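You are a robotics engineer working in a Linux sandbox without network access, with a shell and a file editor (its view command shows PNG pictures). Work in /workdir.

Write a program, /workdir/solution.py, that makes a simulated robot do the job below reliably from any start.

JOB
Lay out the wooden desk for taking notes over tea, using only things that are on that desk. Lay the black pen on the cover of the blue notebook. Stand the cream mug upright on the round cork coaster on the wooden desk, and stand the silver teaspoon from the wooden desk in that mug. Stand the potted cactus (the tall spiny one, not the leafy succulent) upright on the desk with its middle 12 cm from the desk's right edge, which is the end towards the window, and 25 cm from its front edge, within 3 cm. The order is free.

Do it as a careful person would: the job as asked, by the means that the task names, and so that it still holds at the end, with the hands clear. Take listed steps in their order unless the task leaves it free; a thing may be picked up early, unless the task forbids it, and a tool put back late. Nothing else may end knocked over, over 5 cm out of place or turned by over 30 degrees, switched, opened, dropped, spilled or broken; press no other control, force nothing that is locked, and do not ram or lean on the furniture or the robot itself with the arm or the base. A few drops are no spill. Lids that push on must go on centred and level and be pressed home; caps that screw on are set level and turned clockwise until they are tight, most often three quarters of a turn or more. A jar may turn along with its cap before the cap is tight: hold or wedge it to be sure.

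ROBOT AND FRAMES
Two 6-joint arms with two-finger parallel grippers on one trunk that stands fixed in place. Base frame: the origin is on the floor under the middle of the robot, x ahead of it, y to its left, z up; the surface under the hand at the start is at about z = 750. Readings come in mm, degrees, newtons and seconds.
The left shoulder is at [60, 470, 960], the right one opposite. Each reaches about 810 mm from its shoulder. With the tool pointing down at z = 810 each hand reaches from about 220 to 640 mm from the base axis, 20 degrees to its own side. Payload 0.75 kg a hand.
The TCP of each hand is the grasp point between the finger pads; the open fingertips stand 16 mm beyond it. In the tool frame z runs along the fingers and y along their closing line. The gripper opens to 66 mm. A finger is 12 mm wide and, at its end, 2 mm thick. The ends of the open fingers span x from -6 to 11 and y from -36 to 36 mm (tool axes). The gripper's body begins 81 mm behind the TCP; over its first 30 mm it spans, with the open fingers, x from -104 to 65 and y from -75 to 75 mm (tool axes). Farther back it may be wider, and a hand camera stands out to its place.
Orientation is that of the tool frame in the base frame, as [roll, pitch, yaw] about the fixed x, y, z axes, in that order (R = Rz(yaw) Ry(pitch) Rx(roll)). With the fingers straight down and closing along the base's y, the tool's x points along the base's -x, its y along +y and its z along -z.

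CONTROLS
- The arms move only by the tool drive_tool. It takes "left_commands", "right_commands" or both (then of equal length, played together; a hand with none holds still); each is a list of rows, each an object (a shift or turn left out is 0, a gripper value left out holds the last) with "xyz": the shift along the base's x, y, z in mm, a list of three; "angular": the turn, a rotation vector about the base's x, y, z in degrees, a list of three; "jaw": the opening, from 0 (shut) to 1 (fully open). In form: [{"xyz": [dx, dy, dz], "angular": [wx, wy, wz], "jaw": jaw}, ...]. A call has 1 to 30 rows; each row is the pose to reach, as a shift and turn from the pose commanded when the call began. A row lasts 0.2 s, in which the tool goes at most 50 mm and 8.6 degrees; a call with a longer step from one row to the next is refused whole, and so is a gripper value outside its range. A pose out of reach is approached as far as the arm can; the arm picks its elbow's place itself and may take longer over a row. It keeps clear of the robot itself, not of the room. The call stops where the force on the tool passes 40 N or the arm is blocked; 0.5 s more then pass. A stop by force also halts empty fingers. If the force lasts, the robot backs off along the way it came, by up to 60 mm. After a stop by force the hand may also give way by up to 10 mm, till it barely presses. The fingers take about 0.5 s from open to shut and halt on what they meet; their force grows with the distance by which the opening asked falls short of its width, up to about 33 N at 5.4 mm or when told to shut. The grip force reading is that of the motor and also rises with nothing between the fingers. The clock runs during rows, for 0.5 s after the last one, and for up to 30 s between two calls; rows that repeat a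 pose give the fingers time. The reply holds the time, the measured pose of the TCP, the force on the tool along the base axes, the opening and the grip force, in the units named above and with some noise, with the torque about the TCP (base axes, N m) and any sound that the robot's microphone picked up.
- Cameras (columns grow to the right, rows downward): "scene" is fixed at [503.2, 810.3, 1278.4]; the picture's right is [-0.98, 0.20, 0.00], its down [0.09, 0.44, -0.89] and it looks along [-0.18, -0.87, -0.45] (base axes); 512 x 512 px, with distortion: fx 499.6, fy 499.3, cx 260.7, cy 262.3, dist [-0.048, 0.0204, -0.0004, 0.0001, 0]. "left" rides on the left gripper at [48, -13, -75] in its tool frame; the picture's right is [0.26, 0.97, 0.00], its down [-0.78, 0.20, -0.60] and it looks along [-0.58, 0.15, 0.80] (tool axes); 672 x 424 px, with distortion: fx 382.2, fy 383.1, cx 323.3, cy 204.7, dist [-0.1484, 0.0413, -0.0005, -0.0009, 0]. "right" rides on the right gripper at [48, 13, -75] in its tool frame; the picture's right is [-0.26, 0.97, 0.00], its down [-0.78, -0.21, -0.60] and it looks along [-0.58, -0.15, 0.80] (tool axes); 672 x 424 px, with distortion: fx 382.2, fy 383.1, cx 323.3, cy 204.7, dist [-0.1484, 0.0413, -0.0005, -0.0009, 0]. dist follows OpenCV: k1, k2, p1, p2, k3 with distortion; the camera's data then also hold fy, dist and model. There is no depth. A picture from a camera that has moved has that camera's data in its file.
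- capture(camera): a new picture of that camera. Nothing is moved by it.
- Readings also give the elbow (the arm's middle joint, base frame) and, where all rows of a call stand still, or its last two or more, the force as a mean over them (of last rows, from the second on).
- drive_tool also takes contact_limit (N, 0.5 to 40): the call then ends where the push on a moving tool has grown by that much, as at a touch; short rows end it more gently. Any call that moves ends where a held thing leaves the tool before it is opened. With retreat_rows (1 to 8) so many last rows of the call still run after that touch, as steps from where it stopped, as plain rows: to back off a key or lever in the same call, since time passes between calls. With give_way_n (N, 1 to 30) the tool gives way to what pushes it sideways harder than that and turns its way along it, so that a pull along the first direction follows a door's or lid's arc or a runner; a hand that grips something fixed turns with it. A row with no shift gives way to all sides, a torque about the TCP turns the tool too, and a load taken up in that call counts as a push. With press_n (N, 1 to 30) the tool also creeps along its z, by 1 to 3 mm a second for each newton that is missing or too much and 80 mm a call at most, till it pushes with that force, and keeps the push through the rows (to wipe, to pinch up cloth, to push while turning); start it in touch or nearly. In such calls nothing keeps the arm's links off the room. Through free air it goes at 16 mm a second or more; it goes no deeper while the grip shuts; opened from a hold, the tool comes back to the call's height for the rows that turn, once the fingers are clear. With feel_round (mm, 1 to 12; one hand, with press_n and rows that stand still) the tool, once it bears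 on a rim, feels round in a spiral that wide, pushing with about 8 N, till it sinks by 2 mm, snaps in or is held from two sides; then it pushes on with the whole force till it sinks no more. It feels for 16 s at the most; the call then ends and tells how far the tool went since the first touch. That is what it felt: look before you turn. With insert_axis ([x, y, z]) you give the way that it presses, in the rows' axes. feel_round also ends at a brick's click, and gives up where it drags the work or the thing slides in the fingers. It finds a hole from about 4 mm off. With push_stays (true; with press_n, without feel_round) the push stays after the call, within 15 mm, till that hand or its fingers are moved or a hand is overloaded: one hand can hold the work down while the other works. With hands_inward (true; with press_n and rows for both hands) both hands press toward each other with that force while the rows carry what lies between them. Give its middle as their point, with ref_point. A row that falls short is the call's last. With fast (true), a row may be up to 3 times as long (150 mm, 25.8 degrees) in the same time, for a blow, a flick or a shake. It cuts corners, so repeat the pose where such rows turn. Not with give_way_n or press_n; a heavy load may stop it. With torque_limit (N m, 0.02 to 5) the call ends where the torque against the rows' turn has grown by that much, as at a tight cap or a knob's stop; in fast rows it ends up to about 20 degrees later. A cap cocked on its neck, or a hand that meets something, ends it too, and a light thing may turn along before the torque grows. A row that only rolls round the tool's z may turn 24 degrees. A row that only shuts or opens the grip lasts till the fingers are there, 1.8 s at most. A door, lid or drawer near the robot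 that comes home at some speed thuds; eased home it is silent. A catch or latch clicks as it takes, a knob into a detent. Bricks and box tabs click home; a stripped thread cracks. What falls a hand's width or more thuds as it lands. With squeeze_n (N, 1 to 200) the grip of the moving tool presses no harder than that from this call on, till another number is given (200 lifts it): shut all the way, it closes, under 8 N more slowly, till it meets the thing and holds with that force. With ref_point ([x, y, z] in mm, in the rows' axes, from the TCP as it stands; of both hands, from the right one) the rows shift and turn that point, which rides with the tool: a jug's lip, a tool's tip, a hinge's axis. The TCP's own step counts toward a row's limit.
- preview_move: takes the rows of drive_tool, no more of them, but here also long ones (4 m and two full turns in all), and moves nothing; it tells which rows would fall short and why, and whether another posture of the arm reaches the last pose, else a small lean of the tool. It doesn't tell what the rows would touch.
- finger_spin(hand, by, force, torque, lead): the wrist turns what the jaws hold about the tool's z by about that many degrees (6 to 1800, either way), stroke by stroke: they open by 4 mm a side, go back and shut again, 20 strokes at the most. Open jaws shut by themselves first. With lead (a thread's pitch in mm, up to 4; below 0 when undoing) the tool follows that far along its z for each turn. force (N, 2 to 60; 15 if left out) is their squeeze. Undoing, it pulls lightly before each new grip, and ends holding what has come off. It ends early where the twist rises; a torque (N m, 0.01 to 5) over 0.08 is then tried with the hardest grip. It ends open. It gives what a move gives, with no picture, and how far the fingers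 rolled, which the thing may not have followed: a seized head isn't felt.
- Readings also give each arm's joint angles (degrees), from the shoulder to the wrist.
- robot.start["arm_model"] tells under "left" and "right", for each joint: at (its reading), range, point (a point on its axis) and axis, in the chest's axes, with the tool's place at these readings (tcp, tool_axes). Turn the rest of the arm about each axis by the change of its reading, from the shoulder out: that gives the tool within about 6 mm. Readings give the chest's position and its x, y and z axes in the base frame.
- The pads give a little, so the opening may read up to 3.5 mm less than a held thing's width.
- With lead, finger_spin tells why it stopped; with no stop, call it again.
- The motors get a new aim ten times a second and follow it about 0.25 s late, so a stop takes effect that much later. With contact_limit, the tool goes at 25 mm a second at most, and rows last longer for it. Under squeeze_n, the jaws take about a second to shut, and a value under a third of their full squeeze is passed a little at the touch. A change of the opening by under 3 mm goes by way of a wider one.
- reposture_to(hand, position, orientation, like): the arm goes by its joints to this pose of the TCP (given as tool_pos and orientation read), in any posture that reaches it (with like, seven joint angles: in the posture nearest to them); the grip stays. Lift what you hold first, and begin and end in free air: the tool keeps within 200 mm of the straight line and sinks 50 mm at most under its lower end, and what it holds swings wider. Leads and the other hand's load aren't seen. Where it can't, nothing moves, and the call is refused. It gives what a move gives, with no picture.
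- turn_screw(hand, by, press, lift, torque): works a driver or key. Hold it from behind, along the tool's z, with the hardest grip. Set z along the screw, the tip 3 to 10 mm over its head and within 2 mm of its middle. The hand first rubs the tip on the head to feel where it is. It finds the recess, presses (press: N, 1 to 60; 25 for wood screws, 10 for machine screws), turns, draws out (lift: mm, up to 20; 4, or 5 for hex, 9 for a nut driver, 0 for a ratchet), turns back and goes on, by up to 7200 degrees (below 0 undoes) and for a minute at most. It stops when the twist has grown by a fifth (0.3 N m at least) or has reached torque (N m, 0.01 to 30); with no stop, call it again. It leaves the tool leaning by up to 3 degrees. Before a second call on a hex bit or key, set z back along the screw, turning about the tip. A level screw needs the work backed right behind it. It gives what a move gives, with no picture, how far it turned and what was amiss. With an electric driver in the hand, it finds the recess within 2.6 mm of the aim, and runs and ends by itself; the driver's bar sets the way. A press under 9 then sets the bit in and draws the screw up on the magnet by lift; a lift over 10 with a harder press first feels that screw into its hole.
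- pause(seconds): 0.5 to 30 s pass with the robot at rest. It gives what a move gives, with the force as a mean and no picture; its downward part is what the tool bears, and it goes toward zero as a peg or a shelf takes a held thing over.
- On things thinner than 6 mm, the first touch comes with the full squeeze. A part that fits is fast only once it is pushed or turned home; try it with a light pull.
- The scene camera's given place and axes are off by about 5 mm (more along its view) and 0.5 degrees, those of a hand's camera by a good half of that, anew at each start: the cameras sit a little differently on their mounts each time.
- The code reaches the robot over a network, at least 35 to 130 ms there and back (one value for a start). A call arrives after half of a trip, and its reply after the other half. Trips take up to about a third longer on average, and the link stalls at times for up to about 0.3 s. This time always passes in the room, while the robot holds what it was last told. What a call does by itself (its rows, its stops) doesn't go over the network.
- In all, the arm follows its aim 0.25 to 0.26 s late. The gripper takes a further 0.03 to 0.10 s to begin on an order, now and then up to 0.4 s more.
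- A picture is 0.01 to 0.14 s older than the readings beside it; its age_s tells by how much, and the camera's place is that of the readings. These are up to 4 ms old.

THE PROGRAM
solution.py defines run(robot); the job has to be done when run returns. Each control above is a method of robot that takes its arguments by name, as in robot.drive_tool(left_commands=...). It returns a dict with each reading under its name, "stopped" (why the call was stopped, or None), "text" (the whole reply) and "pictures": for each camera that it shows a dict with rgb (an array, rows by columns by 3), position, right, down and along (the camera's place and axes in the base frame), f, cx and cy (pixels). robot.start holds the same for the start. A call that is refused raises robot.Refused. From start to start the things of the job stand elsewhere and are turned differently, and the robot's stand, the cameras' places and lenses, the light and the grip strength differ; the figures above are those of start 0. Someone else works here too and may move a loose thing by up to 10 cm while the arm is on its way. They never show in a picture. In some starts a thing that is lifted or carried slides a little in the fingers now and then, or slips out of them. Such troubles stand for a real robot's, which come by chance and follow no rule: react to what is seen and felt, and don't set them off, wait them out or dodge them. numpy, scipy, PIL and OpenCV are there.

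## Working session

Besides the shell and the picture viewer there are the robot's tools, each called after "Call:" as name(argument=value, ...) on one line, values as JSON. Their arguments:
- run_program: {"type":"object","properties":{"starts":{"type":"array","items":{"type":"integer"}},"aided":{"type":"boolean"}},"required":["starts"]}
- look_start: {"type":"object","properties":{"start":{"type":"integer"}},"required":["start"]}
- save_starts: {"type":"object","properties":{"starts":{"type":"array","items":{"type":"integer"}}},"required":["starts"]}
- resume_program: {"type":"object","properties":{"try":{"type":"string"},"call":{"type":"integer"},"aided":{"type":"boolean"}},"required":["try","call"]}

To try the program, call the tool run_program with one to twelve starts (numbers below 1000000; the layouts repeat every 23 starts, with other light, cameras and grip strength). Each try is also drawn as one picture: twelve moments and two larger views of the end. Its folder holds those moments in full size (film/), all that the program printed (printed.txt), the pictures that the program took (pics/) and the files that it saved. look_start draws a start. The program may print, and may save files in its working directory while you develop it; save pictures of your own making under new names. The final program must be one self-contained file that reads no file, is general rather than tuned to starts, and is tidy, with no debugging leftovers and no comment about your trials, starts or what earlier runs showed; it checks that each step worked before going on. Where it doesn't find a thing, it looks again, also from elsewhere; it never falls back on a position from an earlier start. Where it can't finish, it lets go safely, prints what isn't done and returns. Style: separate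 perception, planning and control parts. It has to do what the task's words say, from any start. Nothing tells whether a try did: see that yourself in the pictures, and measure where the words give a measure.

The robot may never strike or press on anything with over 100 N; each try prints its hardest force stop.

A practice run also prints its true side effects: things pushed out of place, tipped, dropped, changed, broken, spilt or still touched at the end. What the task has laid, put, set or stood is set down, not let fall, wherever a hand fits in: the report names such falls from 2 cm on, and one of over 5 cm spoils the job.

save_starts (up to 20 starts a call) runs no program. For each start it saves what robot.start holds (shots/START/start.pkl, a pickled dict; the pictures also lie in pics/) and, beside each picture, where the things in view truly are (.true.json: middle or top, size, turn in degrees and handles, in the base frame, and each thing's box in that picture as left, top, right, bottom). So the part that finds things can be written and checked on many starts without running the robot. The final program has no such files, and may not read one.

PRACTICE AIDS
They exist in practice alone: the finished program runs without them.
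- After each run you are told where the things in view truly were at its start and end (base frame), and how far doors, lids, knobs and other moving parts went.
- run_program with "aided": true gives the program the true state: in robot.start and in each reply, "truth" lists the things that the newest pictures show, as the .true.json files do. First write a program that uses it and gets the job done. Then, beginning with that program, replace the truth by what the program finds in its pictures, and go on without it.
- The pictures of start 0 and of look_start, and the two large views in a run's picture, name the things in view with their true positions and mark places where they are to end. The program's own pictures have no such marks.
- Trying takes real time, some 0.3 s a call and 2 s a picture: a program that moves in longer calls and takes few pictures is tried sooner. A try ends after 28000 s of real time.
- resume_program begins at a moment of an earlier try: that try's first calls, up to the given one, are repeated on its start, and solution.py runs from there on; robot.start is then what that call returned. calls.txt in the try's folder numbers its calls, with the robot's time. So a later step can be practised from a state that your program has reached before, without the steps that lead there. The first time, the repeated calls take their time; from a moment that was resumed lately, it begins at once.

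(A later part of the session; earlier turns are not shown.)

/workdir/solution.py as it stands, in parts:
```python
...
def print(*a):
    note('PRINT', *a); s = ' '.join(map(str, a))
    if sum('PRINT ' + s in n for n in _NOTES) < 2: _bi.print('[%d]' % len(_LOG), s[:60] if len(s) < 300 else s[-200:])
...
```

```bash
cd /workdir && cat src/p0_head.py src/p6_control.py src/p8_job.py
```

```text
"""Lays out the desk: pen on the notebook, mug on the coaster, teaspoon in the mug, cactus in its place.

Parts: geometry and kinematics, perception, planning, control, and the job itself.
Lengths are in mm and angles in radians unless a name says otherwise; places are in the base frame.
"""
import contextlib
import copy
import itertools
import re
from collections import namedtuple

import cv2
import numpy as np
from scipy.spatial.transform import Rotation

HANDS = ("left", "right")
DESK_Z = 750.0
rad = np.radians


# ======================================================================================================
# Control
# ======================================================================================================

class Trouble(Exception):
    """A step did not work out."""


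class ForceStop(Trouble):
    """The robot ended a move because of its force reading."""


class Arms:
    """Drives the soft joints along joint paths, leading each joint by the lag that it has shown in that direction."""

    START_LAG = rad([0, 0.9, 0.3, 0, 0, 0])
    USUAL_LAG = rad([[-0.2, -0.4, -0.15, -0.3, -0.1, -0.3], [0.2, 0.45, 0.6, 0.3, 0.35, 0.3]])
    SAG = rad([[0, 0.5, 0, 0, 0, 0], [0, 1.3, 0, 0, 0, 0]])
    LEEWAY = rad([0.4, 0.9, 0.9, 0.8, 0.9, 0.8])

    def __init__(self, robot, loads):
        self.robot, self.reply, self.loads = robot, robot.start, loads
        self.commanded = {hand: self.joints(hand) - self.START_LAG for hand in HANDS}
        self.extra_lag = {hand: np.zeros((2, 6)) for hand in HANDS}

    def joints(self, hand):
        return read_joints(self.reply, hand)

    def gap(self, hand):
        return self.reply[hand + "_finger_gap"]

    def _lags(self, hand, joints):
        """How far the joints stay from their aims at a posture, when they run up and when they run down."""
        burden = 0.45 if self.loads[hand] and self.loads[hand].name not in THIN else 0.0
        outreach = np.sin(joints[1] + UPPER_ARM_BEND) + np.sin(joints[1] + joints[2])
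        return self.USUAL_LAG + self.SAG * (outreach + burden) + self.extra_lag[hand]

    def _resting_aim(self, hand):
        return self.joints(hand) - self._lags(hand, self.joints(hand)).mean(0)

    def _rows(self, hand, joints, gap):
        start, jaw = NOMINAL_ARM[hand].pose(self.commanded[hand]), {} if gap is None else {"jaw": gap / FULL_GAP}
        return [{"xyz": (pose - start)[:3, 3].tolist(), "angular": np.degrees(turn_between(start, pose)).tolist(),
                 **jaw} for pose in NOMINAL_ARM[hand].pose(joints)]

    def _drive(self, commands, gap=None):
        """Sends joint commands as rows, one for each; raises Trouble where the robot stops short."""
        count = max(len(joints) for joints in commands.values())
        for first in range(0, count, 30):
            indices = np.arange(first, min(first + 30, count))
            batch = {hand: joints.take(indices, 0, mode="clip") for hand, joints in commands.items()}
            rows = {hand + "_commands": self._rows(hand, joints, gap) for hand, joints in batch.items()}
            try:
                self.reply = self.robot.drive_tool(**rows)
            except self.robot.Refused as refusal:
                raise Trouble(f"a move was refused: {refusal}") from refusal
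            stop, short = self.reply["stopped"], re.search(r"hand out of reach[^:]*: row (\d+)", self.reply["text"])
            for hand, joints in batch.items():
                self.commanded[hand] = self._resting_aim(hand) if stop or short else joints[-1]
            if stop:
                raise (ForceStop if "force" in stop else Trouble)(stop.split(";")[0])
            if short and first + int(short[1]) < count - 2:
                raise Trouble("the arm does not reach that far")

    def _commands(self, hand, path, speed):
        """Joint commands, one a row, that take the arm along a path, and the way each joint runs at its end."""
        now = self.joints(hand)
        path = np.vstack([now, path])
        poses = NOMINAL_ARM[hand].pose(path)
        steps = np.max([norm(np.diff(poses[:, :3, 3], axis=0)) / (0.2 * speed),
                        norm(turn_between(poses[:-1], poses[1:])) / rad(7),
                        np.abs(np.diff(path, axis=0)).max(1) / rad(4 + 5 * ramp(path[1:, 2], rad(45), rad(75)))], 0)
        clock = np.r_[0, np.cumsum(steps + 1e-9)]
        paces = np.ones(int(np.ceil(clock[-1])) + 1)
        paces[[0, -1]] = 0.5
        stops = np.stack([np.interp(np.cumsum(paces) / paces.sum() * clock[-1], clock, joint) for joint in path.T], -1)
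        commands, turning_point, running = [self.commanded[hand]], now, np.zeros(6)
        for stop in stops:
            moved = np.abs(stop - turning_point) > rad([0.06, 0.06, 0.08, 0.25, 0.2, 0.4])
            running = np.where(moved, np.sign(stop - turning_point), running)
            turning_point = np.where(moved, stop, turning_point)
            command = np.where(running == 0, commands[0], stop - np.where(running > 0, *self._lags(hand, stop)))
            before, after = NOMINAL_ARM[hand].pose(np.array([commands[-1], command]))
            pieces = int(max(norm((after - before)[:3, 3]) / 47, norm(turn_between(before, after)) / rad(8.2))) + 1
            commands.extend(np.linspace(commands[-1], command, pieces + 1)[1:])
        return np.array(commands[1:] + commands[-1:]), running

    def _learn(self, hand, running):
        """Takes note of the lags after a free move; what goes beyond their leeway is put down to the aim itself."""
        joints, ways = self.joints(hand), [running > 0, running < 0]
        surprise = np.where(ways, joints - self.commanded[hand] - self._lags(hand, joints), 0)
        extra = self.extra_lag[hand] + 0.8 * surprise + 0.6 * surprise[::-1]
        self.extra_lag[hand] = np.clip(extra, -self.LEEWAY, self.LEEWAY)
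        self.commanded[hand] = self.commanded[hand] + np.select(ways, extra - self.extra_lag[hand])

    def follow(self, paths, speed=200.0, may_touch=False, resumptions=3):
        """Moves one arm or both along joint paths.

        The friction of a nearly straight arm can read as force enough to stop it in free air; it then goes on slowly.
        """
        plans = {hand: self._commands(hand, path, speed) for hand, path in paths.items()}
        try:
            self._drive({hand: commands for hand, (commands, _) in plans.items()})
        except ForceStop:
            note("FORCE STOP", [np.degrees(self.joints(hand)[2]).round() for hand in paths])
            if not resumptions or min(self.joints(hand)[2] for hand in paths) > rad(68):
                raise
            rest = {hand: path[np.argmin(travel(path, self.joints(hand))):] for hand, path in paths.items()}
            return self.follow(rest, min(speed, 60), may_touch, 0 if may_touch else resumptions - 1)
        for hand, (_, running) in plans.items():
            note("  moved", hand, "miss", (NOMINAL_ARM[hand].pose(self.joints(hand)) - NOMINAL_ARM[hand].pose(paths[hand][-1]))[:3, 3], "run", running.astype(int), "lag", np.degrees(self.joints(hand) - self.commanded[hand]), "F", self.reply[hand + "_force"], "REACH" * ("out of reach" in self.reply["text"]))
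            if not may_touch:
                self._learn(hand, running)

    def set_gap(self, hand, gap, rows=3):
        """Moves the fingers; a stop by force halts them and eases the arm, so they then get a second go."""
        try:
            self._drive({hand: np.tile(self.commanded[hand], (rows, 1))}, gap)
        except ForceStop:
            self._drive({hand: np.tile(self.commanded[hand], (rows, 1))}, gap)

    def relax(self, hand, share=1.0):
        """Aims the joints at where they are, or by a share of that, so that the arm neither presses nor creeps."""
        aim = self.commanded[hand] + share * (self._resting_aim(hand) - self.commanded[hand])
        with contextlib.suppress(ForceStop):
            self._drive({hand: np.linspace(self.commanded[hand], aim, 3)[1:]})


REST = ((330, -440, 1080), (20, 0, 0))


def posture(hand, station, shift=(0, 0, 0)):
    """Joint vector for a station that is given for the right hand as place and (heading, tilt, roll) in degrees."""
    mirror = 1 if hand == "right" else -1
    place, angles = np.add(station[0], shift) * (1, mirror, 1), rad(station[1]) * (mirror, 1, mirror)
    return NOMINAL_ARM[hand].solve(frame(tool_axes(*angles), place))


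class Rig:
    """The calibrated arms in the room, with what they hold."""

    def __init__(self, robot, calibration, scene):
        self.loads = dict.fromkeys(HANDS)
        self.arms, self.calibration, self.scene = Arms(robot, self.loads), calibration, scene

    def tool(self, hand):
        return self.calibration.arm(hand).pose(self.arms.joints(hand))

    def spheres(self, hand, joints=None):
        joints = self.arms.joints(hand) if joints is None else joints
        return arm_spheres(self.calibration.arm(hand), joints, self.arms.gap(hand))

    def space(self, hand, other_joints=None):
        others = self.spheres(other_hand(hand), other_joints)
        return Space(hand, self.calibration.arm(hand), self.scene, others, self.loads[hand])

    def held(self, hand):
        """The thing in a hand, where the hand has taken it."""
        load = self.loads[hand]
        return Thing(load.name, self.tool(hand) @ load.pose)

    def grips(self, hand):
        """Whether the fingers stand as far apart as their load should hold them."""
        expected = HANDLING[self.loads[hand].name].held_gap
        return max(expected - 20, 0.6) < self.arms.gap(hand) < expected + 7

    def go(self, hand, joints):
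        """Takes a hand to a posture by a free way; tells whether there was one."""
        path = self.space(hand).route(self.arms.joints(hand), joints, self.arms.gap(hand))
        if path is not None:
            self.arms.follow({hand: path})
        return path is not None

    def rest(self, hand):
        return travel(self.arms.joints(hand), posture(hand, REST)) < 0.15 or self.go(hand, posture(hand, REST))

    def slide(self, hand, pose, speed=60.0, may_touch=False):
        """Moves the tool straight to a pose, and tells by how much it misses it."""
        path = self.space(hand).straight(self.arms.joints(hand), pose)
        if path is None:
            raise Trouble("the arm cannot go straight on")
        self.arms.follow({hand: path}, speed, may_touch)
        return (self.tool(hand) - pose)[:3, 3]

    def settle(self, hand, pose, tolerance=1.2):
        """Corrects the tool's place in free air till the readings show it at a pose."""
        for _ in range(4):
            if norm((self.tool(hand) - pose)[:3, 3]) < tolerance:
                return
            self.slide(hand, pose)


# ======================================================================================================
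# The job: moving the things
# ======================================================================================================

ORDER = ("pen", "mug", "spoon", "cactus")
SETBACKS = (Trouble, ValueError, LookupError, ArithmeticError, cv2.error)
NOT_DONE = {"pen": "the pen does not lie on the notebook", "mug": "the mug does not stand on the coaster",
            "spoon": "the teaspoon does not stand in the mug", "cactus": "the cactus does not stand in its place"}


class Job:
    """Moves the things one by one, and checks each step."""

    TRIES = 7

    def __init__(self, robot):
        self.scene = Scene()
        self.rig = Rig(robot, Calibration(robot.start), self.scene)
        self.arms, self.lookout = self.rig.arms, Lookout(robot, self.rig)

    def spaces(self, hands=HANDS):
        """The room that each of these arms has while the other one rests."""
        return [self.rig.space(hand, posture(other_hand(hand), REST)) for hand in hands]

    def postures(self):
        return {hand: self.arms.joints(hand) for hand in HANDS}

    def plan(self, name):
        """A pick for a thing, and the places halfway to which it is to go first where it lies awkwardly."""
        places = final_places(name, self.scene)
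        pick = best_pick(self.spaces(), name, places, self.postures())
        note("plan", name, pick and (pick.hand, round(pick.cost, 2)))
        if pick is None or pick.cost > AWKWARD + 1:
            halfway = halfway_places(self.spaces(), name, places, self.postures())
            first = halfway and best_pick(self.spaces(), name, halfway, self.postures())
            note("halfway", first and (first.hand, round(first.cost, 2), first.put.goal[:2, 3]))
            if first and (pick is None or first.cost < pick.cost - 1):
                return first, halfway
        if pick is None:
            raise Trouble("there is no way to take it")
        return pick, None

    def approach(self, name, places, pick):
        """Brings the open hand over the thing; gives the pick as a picture from there corrects it."""
        hand = pick.hand
        self.rig.rest(other_hand(hand))
        if not self.lookout.locate(name, [hand], pick.hover):
            raise Trouble("it was not found")
        pick = best_pick(self.spaces([hand]), name, places, self.postures())
        if pick is None or not self.rig.go(hand, pick.hover):
            raise Trouble("there is no way to it")
        note("pick", hand, "tilt", np.degrees(np.arccos(-pick.grasp[2, 2] * .99999)).round(), (inverse(self.scene.things[name].pose) @ pick.grasp)[:3, 3], round(pick.cost, 1), "skew", np.degrees(skew_of(self.scene.things[name], pick.grasp)).round(), "lean", np.degrees(np.arcsin(pick.grasp[2, 1])).round())
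        expected, sights = self.scene.things[name], [self.lookout.glance(hand)]
        if not self.scene.confirm(name, sights) or self.lookout.check_bystanders(sights, name):
            raise Trouble("things are not where they were")
        return pick._replace(grasp=self.scene.things[name].pose @ inverse(expected.pose) @ pick.grasp)

    def grasp(self, name, pick):
        """Closes in on the thing, grips it and lifts it."""
        rig, hand, handling, thing = self.rig, pick.hand, HANDLING[name], self.scene.things[name]
        ready = backed_off(pick.grasp, 14 if handling.press else 45)
        self.arms.set_gap(hand, handling.open_gap + 16 * abs(skew_of(thing, pick.grasp)), 1)
        rig.slide(hand, ready)
        rig.settle(hand, ready)
        if self.scene.gone_from_place([name], [self.lookout.glance(hand, calibrate=False)], 0.12):
            raise Trouble("it is not where it was")
        self.scene.tried_grasps.append(pick.grasp)
        rig.slide(hand, shifted(pick.grasp, -handling.press * UP), 35, may_touch=True)
        miss = (rig.tool(hand) - pick.grasp)[:3, 3]
        note("grasp miss", miss, miss @ pick.grasp[:3, :3])
        if miss @ pick.grasp[:3, 2] < -8 or norm(miss) > 11:
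            raise Trouble("the fingers met something on their way")
        self.arms.relax(hand, 0.35 if handling.press else 1.0)
        self.arms.set_gap(hand, 0, 5)
        tool, gap = rig.tool(hand), self.arms.gap(hand)
        off_centre = transform(inverse(tool), [pick.grasp[:3, 3]])[0, 1]
        rig.loads[hand] = Load(name, frame(origin=(0, -off_centre, 0)) @ inverse(tool) @ pinched(thing, pick.grasp))
        note("gripped", name, self.arms.gap(hand), (tool - pick.grasp)[:3, 3])
        for shift in pick.lifts:
            self.check_grip(hand)
            rig.slide(hand, shifted(tool, shift), 50)
        self.check_grip(hand)
        if name == "mug" and self.arms.gap(hand) < 0.68 * gap:
            self.stand_down(hand)

    def check_grip(self, hand):
        if not self.rig.grips(hand):
            raise Trouble("the fingers do not hold it")

    def stand_down(self, hand):
        """Stands the mug where it is; once it has slid down to the fingertips, it would drag and tip if carried on."""
        self.rig.slide(hand, shifted(self.rig.tool(hand), -12 * UP), 25, may_touch=True)
        self.open_on(hand)
        raise Trouble("it does not sit in the fingers as it did")

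    def plan_carry(self, hand, places):
        """The best way to set the load down at one of the places, and the joint path to just above it."""
        for options in (places, leaning_too(places)):
            space, load, joints = self.rig.space(hand), self.rig.loads[hand], self.arms.joints(hand)
            puts = plan_puts(space, load.name, load.pose[None], joints[None], np.zeros(1), options)
            for _, put in itertools.islice(puts, 30):
                path = carry_path(space, joints, put)
                if path is not None:
                    return put, path
            self.rig.rest(other_hand(hand))
        raise Trouble("there is no way to carry it")

    def carry(self, hand, path):
        self.arms.follow({hand: path}, 130)
        self.check_grip(hand)

    def dip(self, hand, put):
        """Lowers the spoon's bowl past the mug's rim; tells whether the spoon stayed as it was in the fingers."""
        self.rig.settle(hand, put.above, 4)
        gap = self.arms.gap(hand)
        self.rig.slide(hand, shifted(put.above, -35 * UP), 40)
        self.check_grip(hand)
        note("dip", gap, self.arms.gap(hand))
        return abs(self.arms.gap(hand) - gap) < 1.5

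    def lower(self, hand, put):
        """Lowers the load till it is borne; tells whether it came all the way down."""
        if points_down(put.goal) and not self.dip(hand, put):
            return False
        for height, speed in ((9, 50), (-2, 25)):
            miss = self.rig.slide(hand, shifted(put.release, height * UP), speed, may_touch=height < 0)
            note("put miss", height, miss)
            self.check_grip(hand)
            if miss[2] > 10:
                return False
        self.arms.relax(hand)
        return True

    def stands_well(self, hand, put):
        """Whether a tall load is seen to stand upright at its place, before it is let go."""
        if self.rig.loads[hand].name in THIN:
            return True
        self.lookout.check_hold(hand, [self.lookout.glance(camera, calibrate=False) for camera in HANDS])
        thing = self.rig.held(hand)
        miss = thing.place - put.goal[:3, 3]
        note("stands", miss, np.degrees(np.arccos(thing.pose[2, 2] * .99999)))
        return thing.pose[2, 2] > np.cos(rad(10)) and norm(miss[:2]) < 7 and miss[2] < 10

    def let_go(self, hand, put):
        name = self.rig.loads[hand].name
        self.arms.set_gap(hand, HANDLING[name].release_gap)
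        self.rig.loads[hand] = None
        self.scene.put(Thing(name, put.goal))
        self.rig.slide(hand, put.away, 50)
        self.arms.set_gap(hand, FULL_GAP, 1)

    def deliver(self, hand, halfway=None):
        """Sets the load down at its final place, or at one of the places halfway, going by pictures of both."""
        name = self.rig.loads[hand].name
        put, path = self.plan_carry(hand, halfway or final_places(name, self.scene))
        self.carry(hand, path)
        for _ in range(5):
            load_found, target_found = self.lookout.watch(hand, None if halfway else TARGET[name])
            if name == "mug" and not load_found:
                self.stand_down(hand)
            if not target_found:
                raise Trouble(f"the {TARGET[name]} was not found")
            watched, (put, path) = put, self.plan_carry(hand, halfway or final_places(name, self.scene))
            elsewhere = (norm((put.above - watched.above)[:2, 3]) > 35
                         or norm(turn_between(put.above, watched.above)) > rad(25))
            if elsewhere or name in THIN:
                self.carry(hand, path)
            if elsewhere:
                continue
            if self.lower(hand, put) and self.stands_well(hand, put):
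                return self.let_go(hand, put)
            self.rig.slide(hand, put.above if name in THIN else shifted(put.release, 14 * UP))
        raise Trouble("it does not come to rest in its place")

    def move(self, name):
        """One go at taking a thing to its place, or halfway."""
        for needed in filter(None, (name, TARGET[name])):
            if needed not in self.scene.things and not self.lookout.search(needed, []):
                raise Trouble(f"the {needed} was not found")
        pick, halfway = self.plan(name)
        pick = self.approach(name, halfway or final_places(name, self.scene), pick)
        self.grasp(name, pick)
        self.deliver(pick.hand, halfway)

    def put_aside(self, hand):
        """Sets a load down on bare desk, or failing that on whatever is under it."""
        thing = self.rig.held(hand)
        with contextlib.suppress(Trouble):
            self.deliver(hand, free_places(self.rig.space(hand), thing.name, thing.place))
        for _ in range(2):
            if self.rig.loads[hand] and self.rig.grips(hand):
                height = min(hull[:, 2].min() for hull in self.rig.held(hand).hulls()) - DESK_Z
                with contextlib.suppress(Trouble):
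                    self.rig.slide(hand, shifted(self.rig.tool(hand), -height * UP), 25, may_touch=True)

    def open_on(self, hand):
        """Opens the fingers on what they held, which is then taken to rest about where it was."""
        thing, self.rig.loads[hand] = self.rig.held(hand), None
        self.scene.put(Thing(thing.name, upright(*thing.place[:2], yaw_of(thing.pose))))
        self.arms.set_gap(hand, HANDLING[thing.name].release_gap)

    def recover(self, hand):
        """Empties a hand, opens it and draws it clear."""
        rig = self.rig
        if rig.loads[hand] and rig.grips(hand):
            self.put_aside(hand)
        if rig.loads[hand]:
            self.open_on(hand)
        if rig.space(hand).clearance(self.arms.joints(hand)) < 15:
            rig.slide(hand, backed_off(rig.tool(hand), 55))
        self.arms.set_gap(hand, FULL_GAP, 1)

    def attempt(self, name, step, *arguments):
        """Runs a step; where it goes wrong, says so and frees the hands."""
        try:
            step(*arguments)
        except SETBACKS as trouble:
            note("TRACE", "" if isinstance(trouble, Trouble) else _tb.format_exc())
            print(f"{name}: {trouble}")
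            for hand in HANDS:
                with contextlib.suppress(*SETBACKS):
                    self.recover(hand)

    def open_steps(self):
        return [name for name in ORDER if not is_done(name, self.scene)]

    def clear_hands(self):
        for hand in HANDS * 2:
            self.attempt("clearing the hands", self.rig.rest, hand)

    def explore(self):
        """Surveys the desk, and where that fails, again from elsewhere."""
        for shift in SURVEY_SHIFTS:
            self.attempt("the survey", self.lookout.survey, shift)
            if self.scene.clutter is not None:
                return
            self.clear_hands()
        raise Trouble("the desk could not be made out")

    def work(self):
        """Works till a last look at every thing shows the job done, or the tries are used up."""
        self.explore()
        tries, checked = dict.fromkeys(ORDER, 0), set()
        while True:
            to_do = [name for name in self.open_steps() if tries[name] < self.TRIES]
            if "mug" in to_do and "spoon" in to_do:
                to_do.remove("spoon")
            if to_do:
                name = min(to_do, key=lambda name: tries[name] // 3)
                tries[name], checked = tries[name] + 1, set()
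                self.attempt(name, self.move, name)
            elif len(checked) < len(ORDER):
                name = next(name for name in ORDER if name not in checked)
            else:
                return
            if name in self.scene.things:
                self.attempt(name, self.lookout.locate, name)
            checked.add(name)


def run(robot):
    job = Job(robot)
    job.attempt("the job", job.work)
    job.clear_hands()
    for name in job.open_steps():
        print("Not done:", NOT_DONE[name])
```

```bash
cd /workdir && python3 dev/final.py install && cp -r src src_bak_final1 && grep -n -i -E "note\(|truth|open\(|_tb|pickle|debug" solution.py | head; python3 -c "
for s in [1000,2001,3002,4003,5004,6005,7006,8007,9008,10009,11010,12011,13012,14013,15014,16015,17016,18017,19018,20019,21020,22021,23022]: print(s,s%23,end='; ')"
```

```text
undefined set()
unused {'_', 'flags', 'run', '__init__'}
unused attrs set()
unused in viewpoints {'flags'}
lines 2225 longest 120
1000 11; 2001 0; 3002 12; 4003 1; 5004 13; 6005 2; 7006 14; 8007 3; 9008 15; 10009 4; 11010 16; 12011 5; 13012 17; 14013 6; 15014 18; 16015 7; 17016 19; 18017 8; 19018 20; 20019 9; 21020 21; 22021 10; 23022 22; 
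```

Call:
run_program(starts=[1000,2001,3002,4003,5004,6005])

```text
start 1000: the program ran to its end; ended at 304 s after 159 calls; force stops 0; side effects: none; picture: runs/027_start1000/film.png
truly, at the start (base frame, mm): potted cactus middle [614.0, -136.0, 811.0], turned 25.0 degrees; desk window end top [370.0, -80.0, 750.0], turned -90.0 degrees; pen middle [441.0, 92.0, 755.0], turned -175.0 degrees; notebook middle [436.0, 324.0, 756.0], turned -1.0 degrees; mug middle [642.0, 88.0, 797.0], turned 149.0 degrees; coaster top [465.0, 5.0, 756.0], turned -98.0 degrees; teaspoon middle [309.0, -139.0, 757.0], turned -105.0 degrees; coaster middle [465.0, 5.0, 753.0], turned -98.0 degrees
truly, at the end (base frame, mm): potted cactus middle [469.0, -167.0, 811.0], turned 55.0 degrees; desk window end top [370.0, -80.0, 750.0], turned -90.0 degrees; pen middle [440.0, 316.0, 768.0], turned -89.0 degrees; notebook middle [437.0, 324.0, 756.0], turned -1.0 degrees; mug middle [464.0, 21.0, 803.0], turned 96.0 degrees; coaster top [465.0, 5.0, 756.0], turned -98.0 degrees; teaspoon middle [486.0, -4.0, 826.0], turned 173.0 degrees
truly, parts that move: menu mouse button slides from 0 (shut) to 1 (open) mm: -0 at the start, -0 to -0 on the way, -0 at the end; main mouse button slides from 0 (shut) to 1 (open) mm: -0 at the start, -0 to -0 on the way, -0 at the end; scroll wheel turns from 0 (shut) to 360 (open) degrees: -0 at the start, -0 to -0 on the way, -0 at the end; night mode button slides from 0 (shut) to 1 (open) mm: -0 at the start, -0 to -0 on the way, -0 at the end; monitor power button slides from 0 (shut) to 1 (open) mm: -0 at the start, -0 to -0 on the way, -0 at the end; monitor screen turns from 0 (shut) to 20 (open) degrees: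 -0.1 at the start, -0.1 to -0.1 on the way, -0.1 at the end; monitor neck turns from 0 (shut) to -30 (open) degrees: 0 at the start, 0 to 0 on the way, 0 at the end

start 2001: the program ran to its end; ended at 317 s after 163 calls; force stops 0; side effects: none; picture: runs/027_start2001/film.png
truly, at the start (base frame, mm): potted cactus middle [656.0, -153.0, 811.0], turned 117.0 degrees; desk window end top [370.0, -130.0, 750.0], turned -90.0 degrees; pen middle [334.0, -8.0, 755.0], turned -121.0 degrees; notebook middle [352.0, 212.0, 756.0], turned 26.0 degrees; mug middle [554.0, 120.0, 797.0], turned -6.0 degrees; coaster top [480.0, -23.0, 756.0], turned 160.0 degrees; teaspoon middle [305.0, -199.0, 757.0], turned 152.0 degrees; coaster middle [480.0, -23.0, 753.0], turned 160.0 degrees
truly, at the end (base frame, mm): potted cactus middle [469.0, -211.0, 811.0], turned 87.0 degrees; desk window end top [370.0, -130.0, 750.0], turned -90.0 degrees; pen middle [359.0, 205.0, 768.0], turned -63.0 degrees; notebook middle [352.0, 212.0, 756.0], turned 26.0 degrees; mug middle [496.0, -23.0, 803.0], turned 5.0 degrees; coaster top [480.0, -23.0, 756.0], turned 160.0 degrees; teaspoon middle [494.0, -17.0, 825.0], turned -164.0 degrees
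truly, parts that move: main mouse button slides from 0 (shut) to 1 (open) mm: -0 at the start, -0 to -0 on the way, -0 at the end; menu mouse button slides from 0 (shut) to 1 (open) mm: -0 at the start, -0 to -0 on the way, -0 at the end; scroll wheel turns from 0 (shut) to 360 (open) degrees: -0 at the start, -0 to -0 on the way, -0 at the end; night mode button slides from 0 (shut) to 1 (open) mm: -0 at the start, -0 to -0 on the way, -0 at the end; monitor power button slides from 0 (shut) to 1 (open) mm: -0 at the start, -0 to -0 on the way, -0 at the end; monitor screen turns from 0 (shut) to 20 (open) degrees: -0.1 at the start, -0.1 to -0.1 on the way, -0.1 at the end; monitor neck turns from 0 (shut) to -30 (open) degrees: 0 at the start, 0 to 0 on the way, 0 at the end

start 3002: the program ran to its end; ended at 315 s after 158 calls; force stops 0; side effects: none; picture: runs/027_start3002/film.png
truly, at the start (base frame, mm): potted cactus middle [753.0, -290.0, 811.0], turned 10.0 degrees; desk window end top [370.0, -180.0, 750.0], turned -90.0 degrees; pen middle [244.0, -51.0, 755.0], turned -93.0 degrees; notebook middle [361.0, 204.0, 756.0], turned -56.0 degrees; mug middle [614.0, -137.0, 797.0], turned 104.0 degrees; coaster top [490.0, -120.0, 756.0], turned -90.0 degrees; teaspoon middle [337.0, -225.0, 757.0], turned -84.0 degrees; coaster middle [490.0, -120.0, 753.0], turned -90.0 degrees; night mode button middle [725.0, -139.0, 888.0], slid to -0.0 (shut 0.0, open 1.0)
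truly, at the end (base frame, mm): potted cactus middle [469.0, -263.0, 811.0], turned 85.0 degrees; desk window end top [370.0, -180.0, 750.0], turned -90.0 degrees; pen middle [358.0, 207.0, 767.0], turned -145.0 degrees; notebook middle [361.0, 204.0, 756.0], turned -56.0 degrees; mug middle [497.0, -105.0, 803.0], turned 80.0 degrees; coaster top [491.0, -120.0, 756.0], turned -90.0 degrees; teaspoon middle [511.0, -128.0, 825.0], turned 164.0 degrees
truly, parts that move: night mode button slides from 0 (shut) to 1 (open) mm: -0 at the start, -0 to -0 on the way, -0 at the end; menu mouse button slides from 0 (shut) to 1 (open) mm: -0 at the start, -0 to -0 on the way, -0 at the end; main mouse button slides from 0 (shut) to 1 (open) mm: -0 at the start, -0 to -0 on the way, -0 at the end; scroll wheel turns from 0 (shut) to 360 (open) degrees: -0 at the start, -0 to -0 on the way, -0 at the end; monitor power button slides from 0 (shut) to 1 (open) mm: -0 at the start, -0 to -0 on the way, -0 at the end; left arrow key slides from 0 (shut) to 1 (open) mm: -0 at the start, -0 to -0 on the way, -0 at the end; touchpad slides from 0 (shut) to 1 (open) mm: -0 at the start, -0 to -0 on the way, -0 at the end; monitor screen turns from 0 (shut) to 20 (open) degrees: -0.1 at the start, -0.1 to -0.1 on the way, -0.1 at the end

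start 4003: the program ran to its end; ended at 299 s after 155 calls; force stops 0; side effects: none; picture: runs/027_start4003/film.png
truly, at the start (base frame, mm): potted cactus middle [723.0, -232.0, 811.0], turned -112.0 degrees; desk window end top [270.0, -80.0, 750.0], turned -90.0 degrees; pen middle [271.0, 84.0, 755.0], turned -59.0 degrees; notebook middle [352.0, 311.0, 756.0], turned -30.0 degrees; mug middle [438.0, 104.0, 797.0], turned 98.0 degrees; coaster top [390.0, -20.0, 756.0], turned -90.0 degrees; teaspoon middle [225.0, -155.0, 757.0], turned -105.0 degrees; coaster middle [390.0, -20.0, 753.0], turned -90.0 degrees; night mode button middle [625.0, -39.0, 888.0], slid to -0.0 (shut 0.0, open 1.0); monitor power button middle [625.0, -39.0, 865.0], slid to -0.0 (shut 0.0, open 1.0)
truly, at the end (base frame, mm): potted cactus middle [369.0, -165.0, 811.0], turned -124.0 degrees; desk window end top [270.0, -80.0, 750.0], turned -90.0 degrees; pen middle [360.0, 309.0, 768.0], turned 59.0 degrees; notebook middle [353.0, 311.0, 756.0], turned -30.0 degrees; mug middle [405.0, -14.0, 803.0], turned 28.0 degrees; coaster top [390.0, -20.0, 756.0], turned -90.0 degrees; mouse battery cover middle [568.0, 398.0, 778.0], turned -102.0 degrees; computer mouse middle [591.0, 393.0, 764.0], turned -102.0 degrees; mouse mat middle [601.0, 401.0, 751.0], turned -99.0 degrees
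truly, parts that move: night mode button slides from 0 (shut) to 1 (open) mm: -0 at the start, -0 to -0 on the way, -0 at the end; monitor power button slides from 0 (shut) to 1 (open) mm: -0 at the start, -0 to -0 on the way, -0 at the end; main mouse button slides from 0 (shut) to 1 (open) mm: -0 at the start, -0 to -0 on the way, -0 at the end; menu mouse button slides from 0 (shut) to 1 (open) mm: -0 at the start, -0 to -0 on the way, -0 at the end; scroll wheel turns from 0 (shut) to 360 (open) degrees: -0 at the start, -0 to -0 on the way, -0 at the end; monitor screen turns from 0 (shut) to 20 (open) degrees: -0.1 at the start, -0.1 to -0.1 on the way, -0.1 at the end; touchpad slides from 0 (shut) to 1 (open) mm: -0 at the start, -0 to -0 on the way, -0 at the end; monitor neck turns from 0 (shut) to -30 (open) degrees: 0 at the start, 0 to 0 on the way, 0 at the end

start 5004: the program ran to its end; ended at 331 s after 163 calls; force stops 0; side effects: none; picture: runs/027_start5004/film.png
truly, at the start (base frame, mm): potted cactus middle [692.0, -217.0, 811.0], turned 109.0 degrees; desk window end top [370.0, -80.0, 750.0], turned -90.0 degrees; pen middle [462.0, 91.0, 755.0], turned -161.0 degrees; notebook middle [367.0, 289.0, 756.0], turned -31.0 degrees; mug middle [617.0, -72.0, 797.0], turned 91.0 degrees; coaster top [472.0, -5.0, 756.0], turned -178.0 degrees; teaspoon middle [302.0, 32.0, 757.0], turned 179.0 degrees; coaster middle [472.0, -5.0, 753.0], turned -178.0 degrees
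truly, at the end (base frame, mm): potted cactus middle [472.0, -160.0, 811.0], turned 154.0 degrees; desk window end top [370.0, -80.0, 750.0], turned -90.0 degrees; pen middle [365.0, 284.0, 768.0], turned -123.0 degrees; notebook middle [367.0, 289.0, 756.0], turned -31.0 degrees; mug middle [472.0, 18.0, 803.0], turned 93.0 degrees; coaster top [473.0, -4.0, 756.0], turned -178.0 degrees; teaspoon middle [491.0, -4.0, 825.0], turned 166.0 degrees
truly, parts that move: menu mouse button slides from 0 (shut) to 1 (open) mm: -0 at the start, -0 to -0 on the way, -0 at the end; main mouse button slides from 0 (shut) to 1 (open) mm: -0 at the start, -0 to -0 on the way, -0 at the end; scroll wheel turns from 0 (shut) to 360 (open) degrees: -0 at the start, -0 to -0 on the way, -0 at the end; night mode button slides from 0 (shut) to 1 (open) mm: -0 at the start, -0 to -0 on the way, -0 at the end; monitor power button slides from 0 (shut) to 1 (open) mm: -0 at the start, -0 to -0 on the way, -0 at the end; monitor screen turns from 0 (shut) to 20 (open) degrees: -0.1 at the start, -0.1 to -0.1 on the way, -0.1 at the end; monitor neck turns from 0 (shut) to -30 (open) degrees: 0 at the start, 0 to 0 on the way, 0 at the end

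start 6005: the program ran to its end; ended at 319 s after 170 calls; force stops 0; side effects: none; picture: runs/027_start6005/film.png
truly, at the start (base frame, mm): potted cactus middle [706.0, -323.0, 811.0], turned 41.0 degrees; desk window end top [320.0, -180.0, 750.0], turned -90.0 degrees; pen middle [310.0, -7.0, 755.0], turned -27.0 degrees; notebook middle [437.0, 169.0, 756.0], turned 178.0 degrees; mug middle [563.0, -71.0, 797.0], turned 38.0 degrees; coaster top [440.0, -120.0, 756.0], turned -90.0 degrees; teaspoon middle [255.0, -126.0, 757.0], turned -130.0 degrees; coaster middle [440.0, -120.0, 753.0], turned -90.0 degrees; night mode button middle [675.0, -139.0, 888.0], slid to -0.0 (shut 0.0, open 1.0); monitor power button middle [675.0, -139.0, 865.0], slid to -0.0 (shut 0.0, open 1.0); mouse battery cover middle [618.0, 298.0, 778.0], turned -102.0 degrees
truly, at the end (base frame, mm): potted cactus middle [421.0, -260.0, 811.0], turned 117.0 degrees; desk window end top [320.0, -180.0, 750.0], turned -90.0 degrees; pen middle [436.0, 155.0, 768.0], turned -77.0 degrees; notebook middle [436.0, 169.0, 756.0], turned 178.0 degrees; mug middle [459.0, -115.0, 803.0], turned 16.0 degrees; coaster top [440.0, -120.0, 756.0], turned -90.0 degrees; teaspoon middle [455.0, -126.0, 823.0], turned 142.0 degrees; mouse battery cover middle [618.0, 298.0, 778.0], turned -102.0 degrees
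truly, parts that move: night mode button slides from 0 (shut) to 1 (open) mm: -0 at the start, -0 to -0 on the way, -0 at the end; monitor power button slides from 0 (shut) to 1 (open) mm: -0 at the start, -0 to -0 on the way, -0 at the end; main mouse button slides from 0 (shut) to 1 (open) mm: -0 at the start, -0 to -0 on the way, -0 at the end; scroll wheel turns from 0 (shut) to 360 (open) degrees: -0 at the start, -0 to -0 on the way, -0 at the end; right arrow key slides from 0 (shut) to 1 (open) mm: -0 at the start, -0 to -0 on the way, -0 at the end; menu mouse button slides from 0 (shut) to 1 (open) mm: -0 at the start, -0 to -0 on the way, -0 at the end; down arrow key slides from 0 (shut) to 1 (open) mm: -0 at the start, -0 to -0 on the way, -0 at the end; end key slides from 0 (shut) to 1 (open) mm: -0 at the start, -0 to -0 on the way, -0 at the end
mug: things are not where they were
```

View /workdir/runs/027_start4003/film.png

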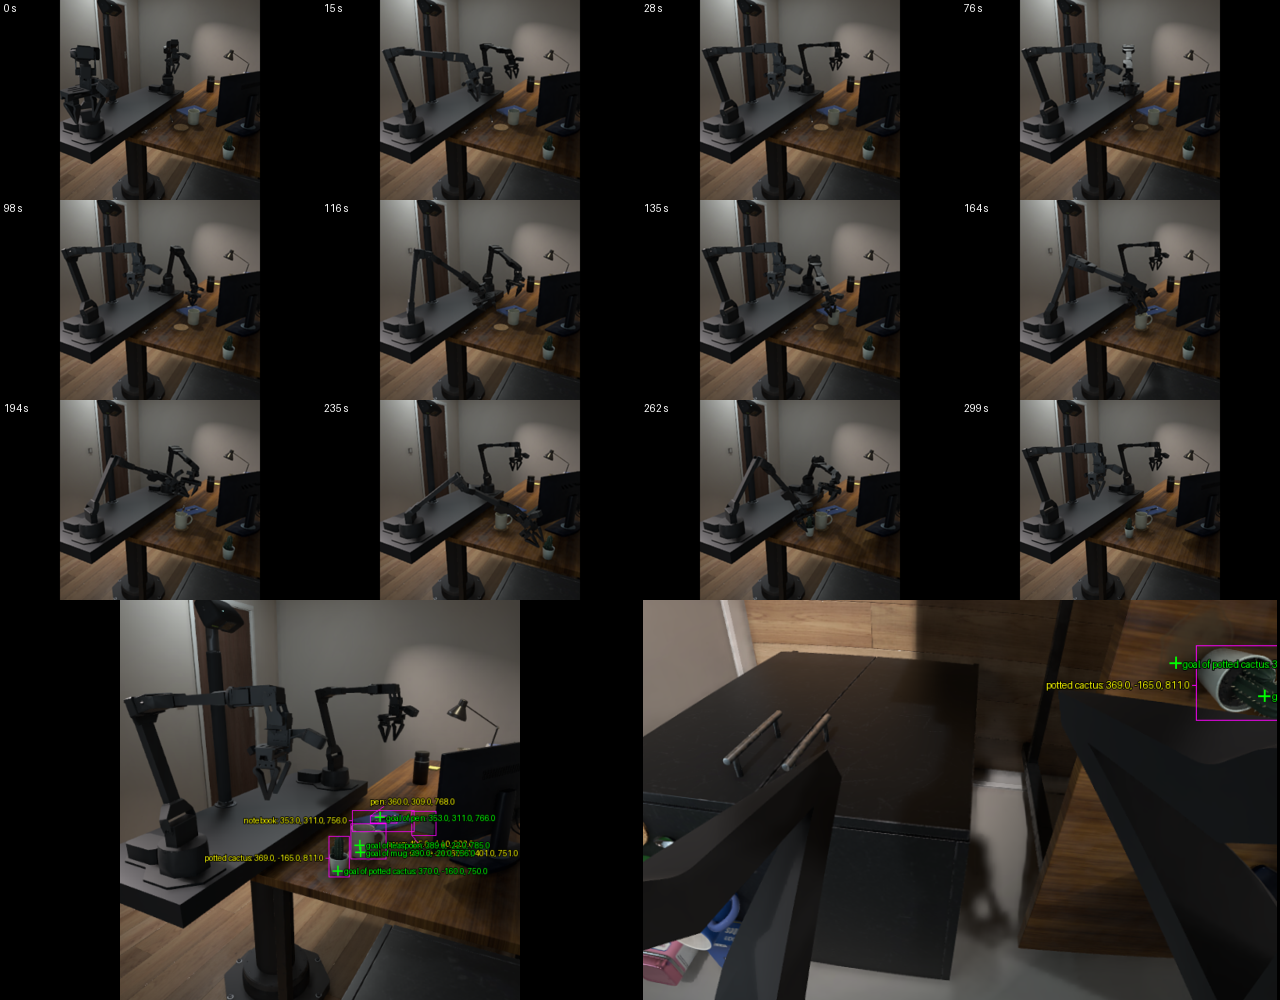

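```bash
cd /workdir && ls runs/027_start4003 runs/027_start4003/film; ls runs/027_start4003/pics | tail -24; cat dev/pics.py
```

```text
runs/027_start4003:
calls.txt
film
film.png
pics
printed.txt
solution.py

runs/027_start4003/film:
00_0s.png
01_15s.png
02_28s.png
03_76s.png
04_98s.png
05_116s.png
06_135s.png
07_164s.png
08_194s.png
09_235s.png
10_262s.png
11_299s.png
141_right.json
141_right.png
144_right.json
144_right.png
150_right.json
150_right.png
158_right.json
158_right.png
160_left.json
160_left.png
165_left.json
165_left.png
166_right.json
166_right.png
171_right.json
171_right.png
174_left.json
174_left.png
176_right.json
176_right.png
178_right.json
178_right.png
180_right.json
180_right.png
# pics.py RUN FROM TO -> view/p.png, from the pics folder
import sys,glob,cv2,numpy as np,os
ims=[]
for f in sorted(glob.glob('runs/%s/pics/*.png'%sys.argv[1])):
    b=os.path.basename(f)
    if int(sys.argv[2])<=int(b[:3])<=int(sys.argv[3]):
        im=cv2.resize(cv2.imread(f),(336,212),interpolation=cv2.INTER_AREA); cv2.putText(im,b[:-4],(5,15),0,.5,(0,255,255)); ims.append(im)
while len(ims)%4: ims.append(0*ims[0])
cv2.imwrite('view/p.png',np.vstack([np.hstack(ims[i:i+4]) for i in range(0,len(ims),4)]))
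```

```bash
cd /workdir && python3 dev/pics.py 027_start4003 160 180
```

```text
(no output)
```

View /workdir/view/p.png

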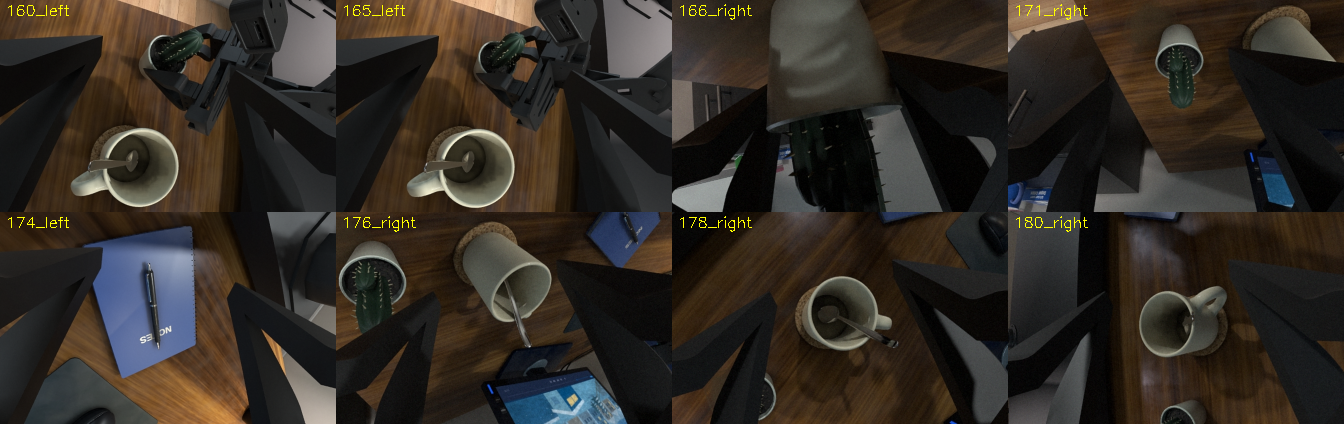

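```bash
cd /workdir && python3 -c "
import cv2,numpy as np
a=cv2.imread('runs/027_start4003/pics/180_right.png')[110:320,240:470]
b=cv2.imread('runs/027_start4003/film/11_299s.png');print(b.shape)
h,w=b.shape[:2]
b=b[int(h*.5):int(h*.72),int(w*.5):int(w*.74)]
cv2.imwrite('view/q.png',np.hstack([cv2.resize(a,(552,504),interpolation=cv2.INTER_CUBIC),cv2.convertScaleAbs(cv2.resize(b,(552,504),interpolation=cv2.INTER_CUBIC),alpha=1.8)]))"
```

```text
(400, 640, 3)
```

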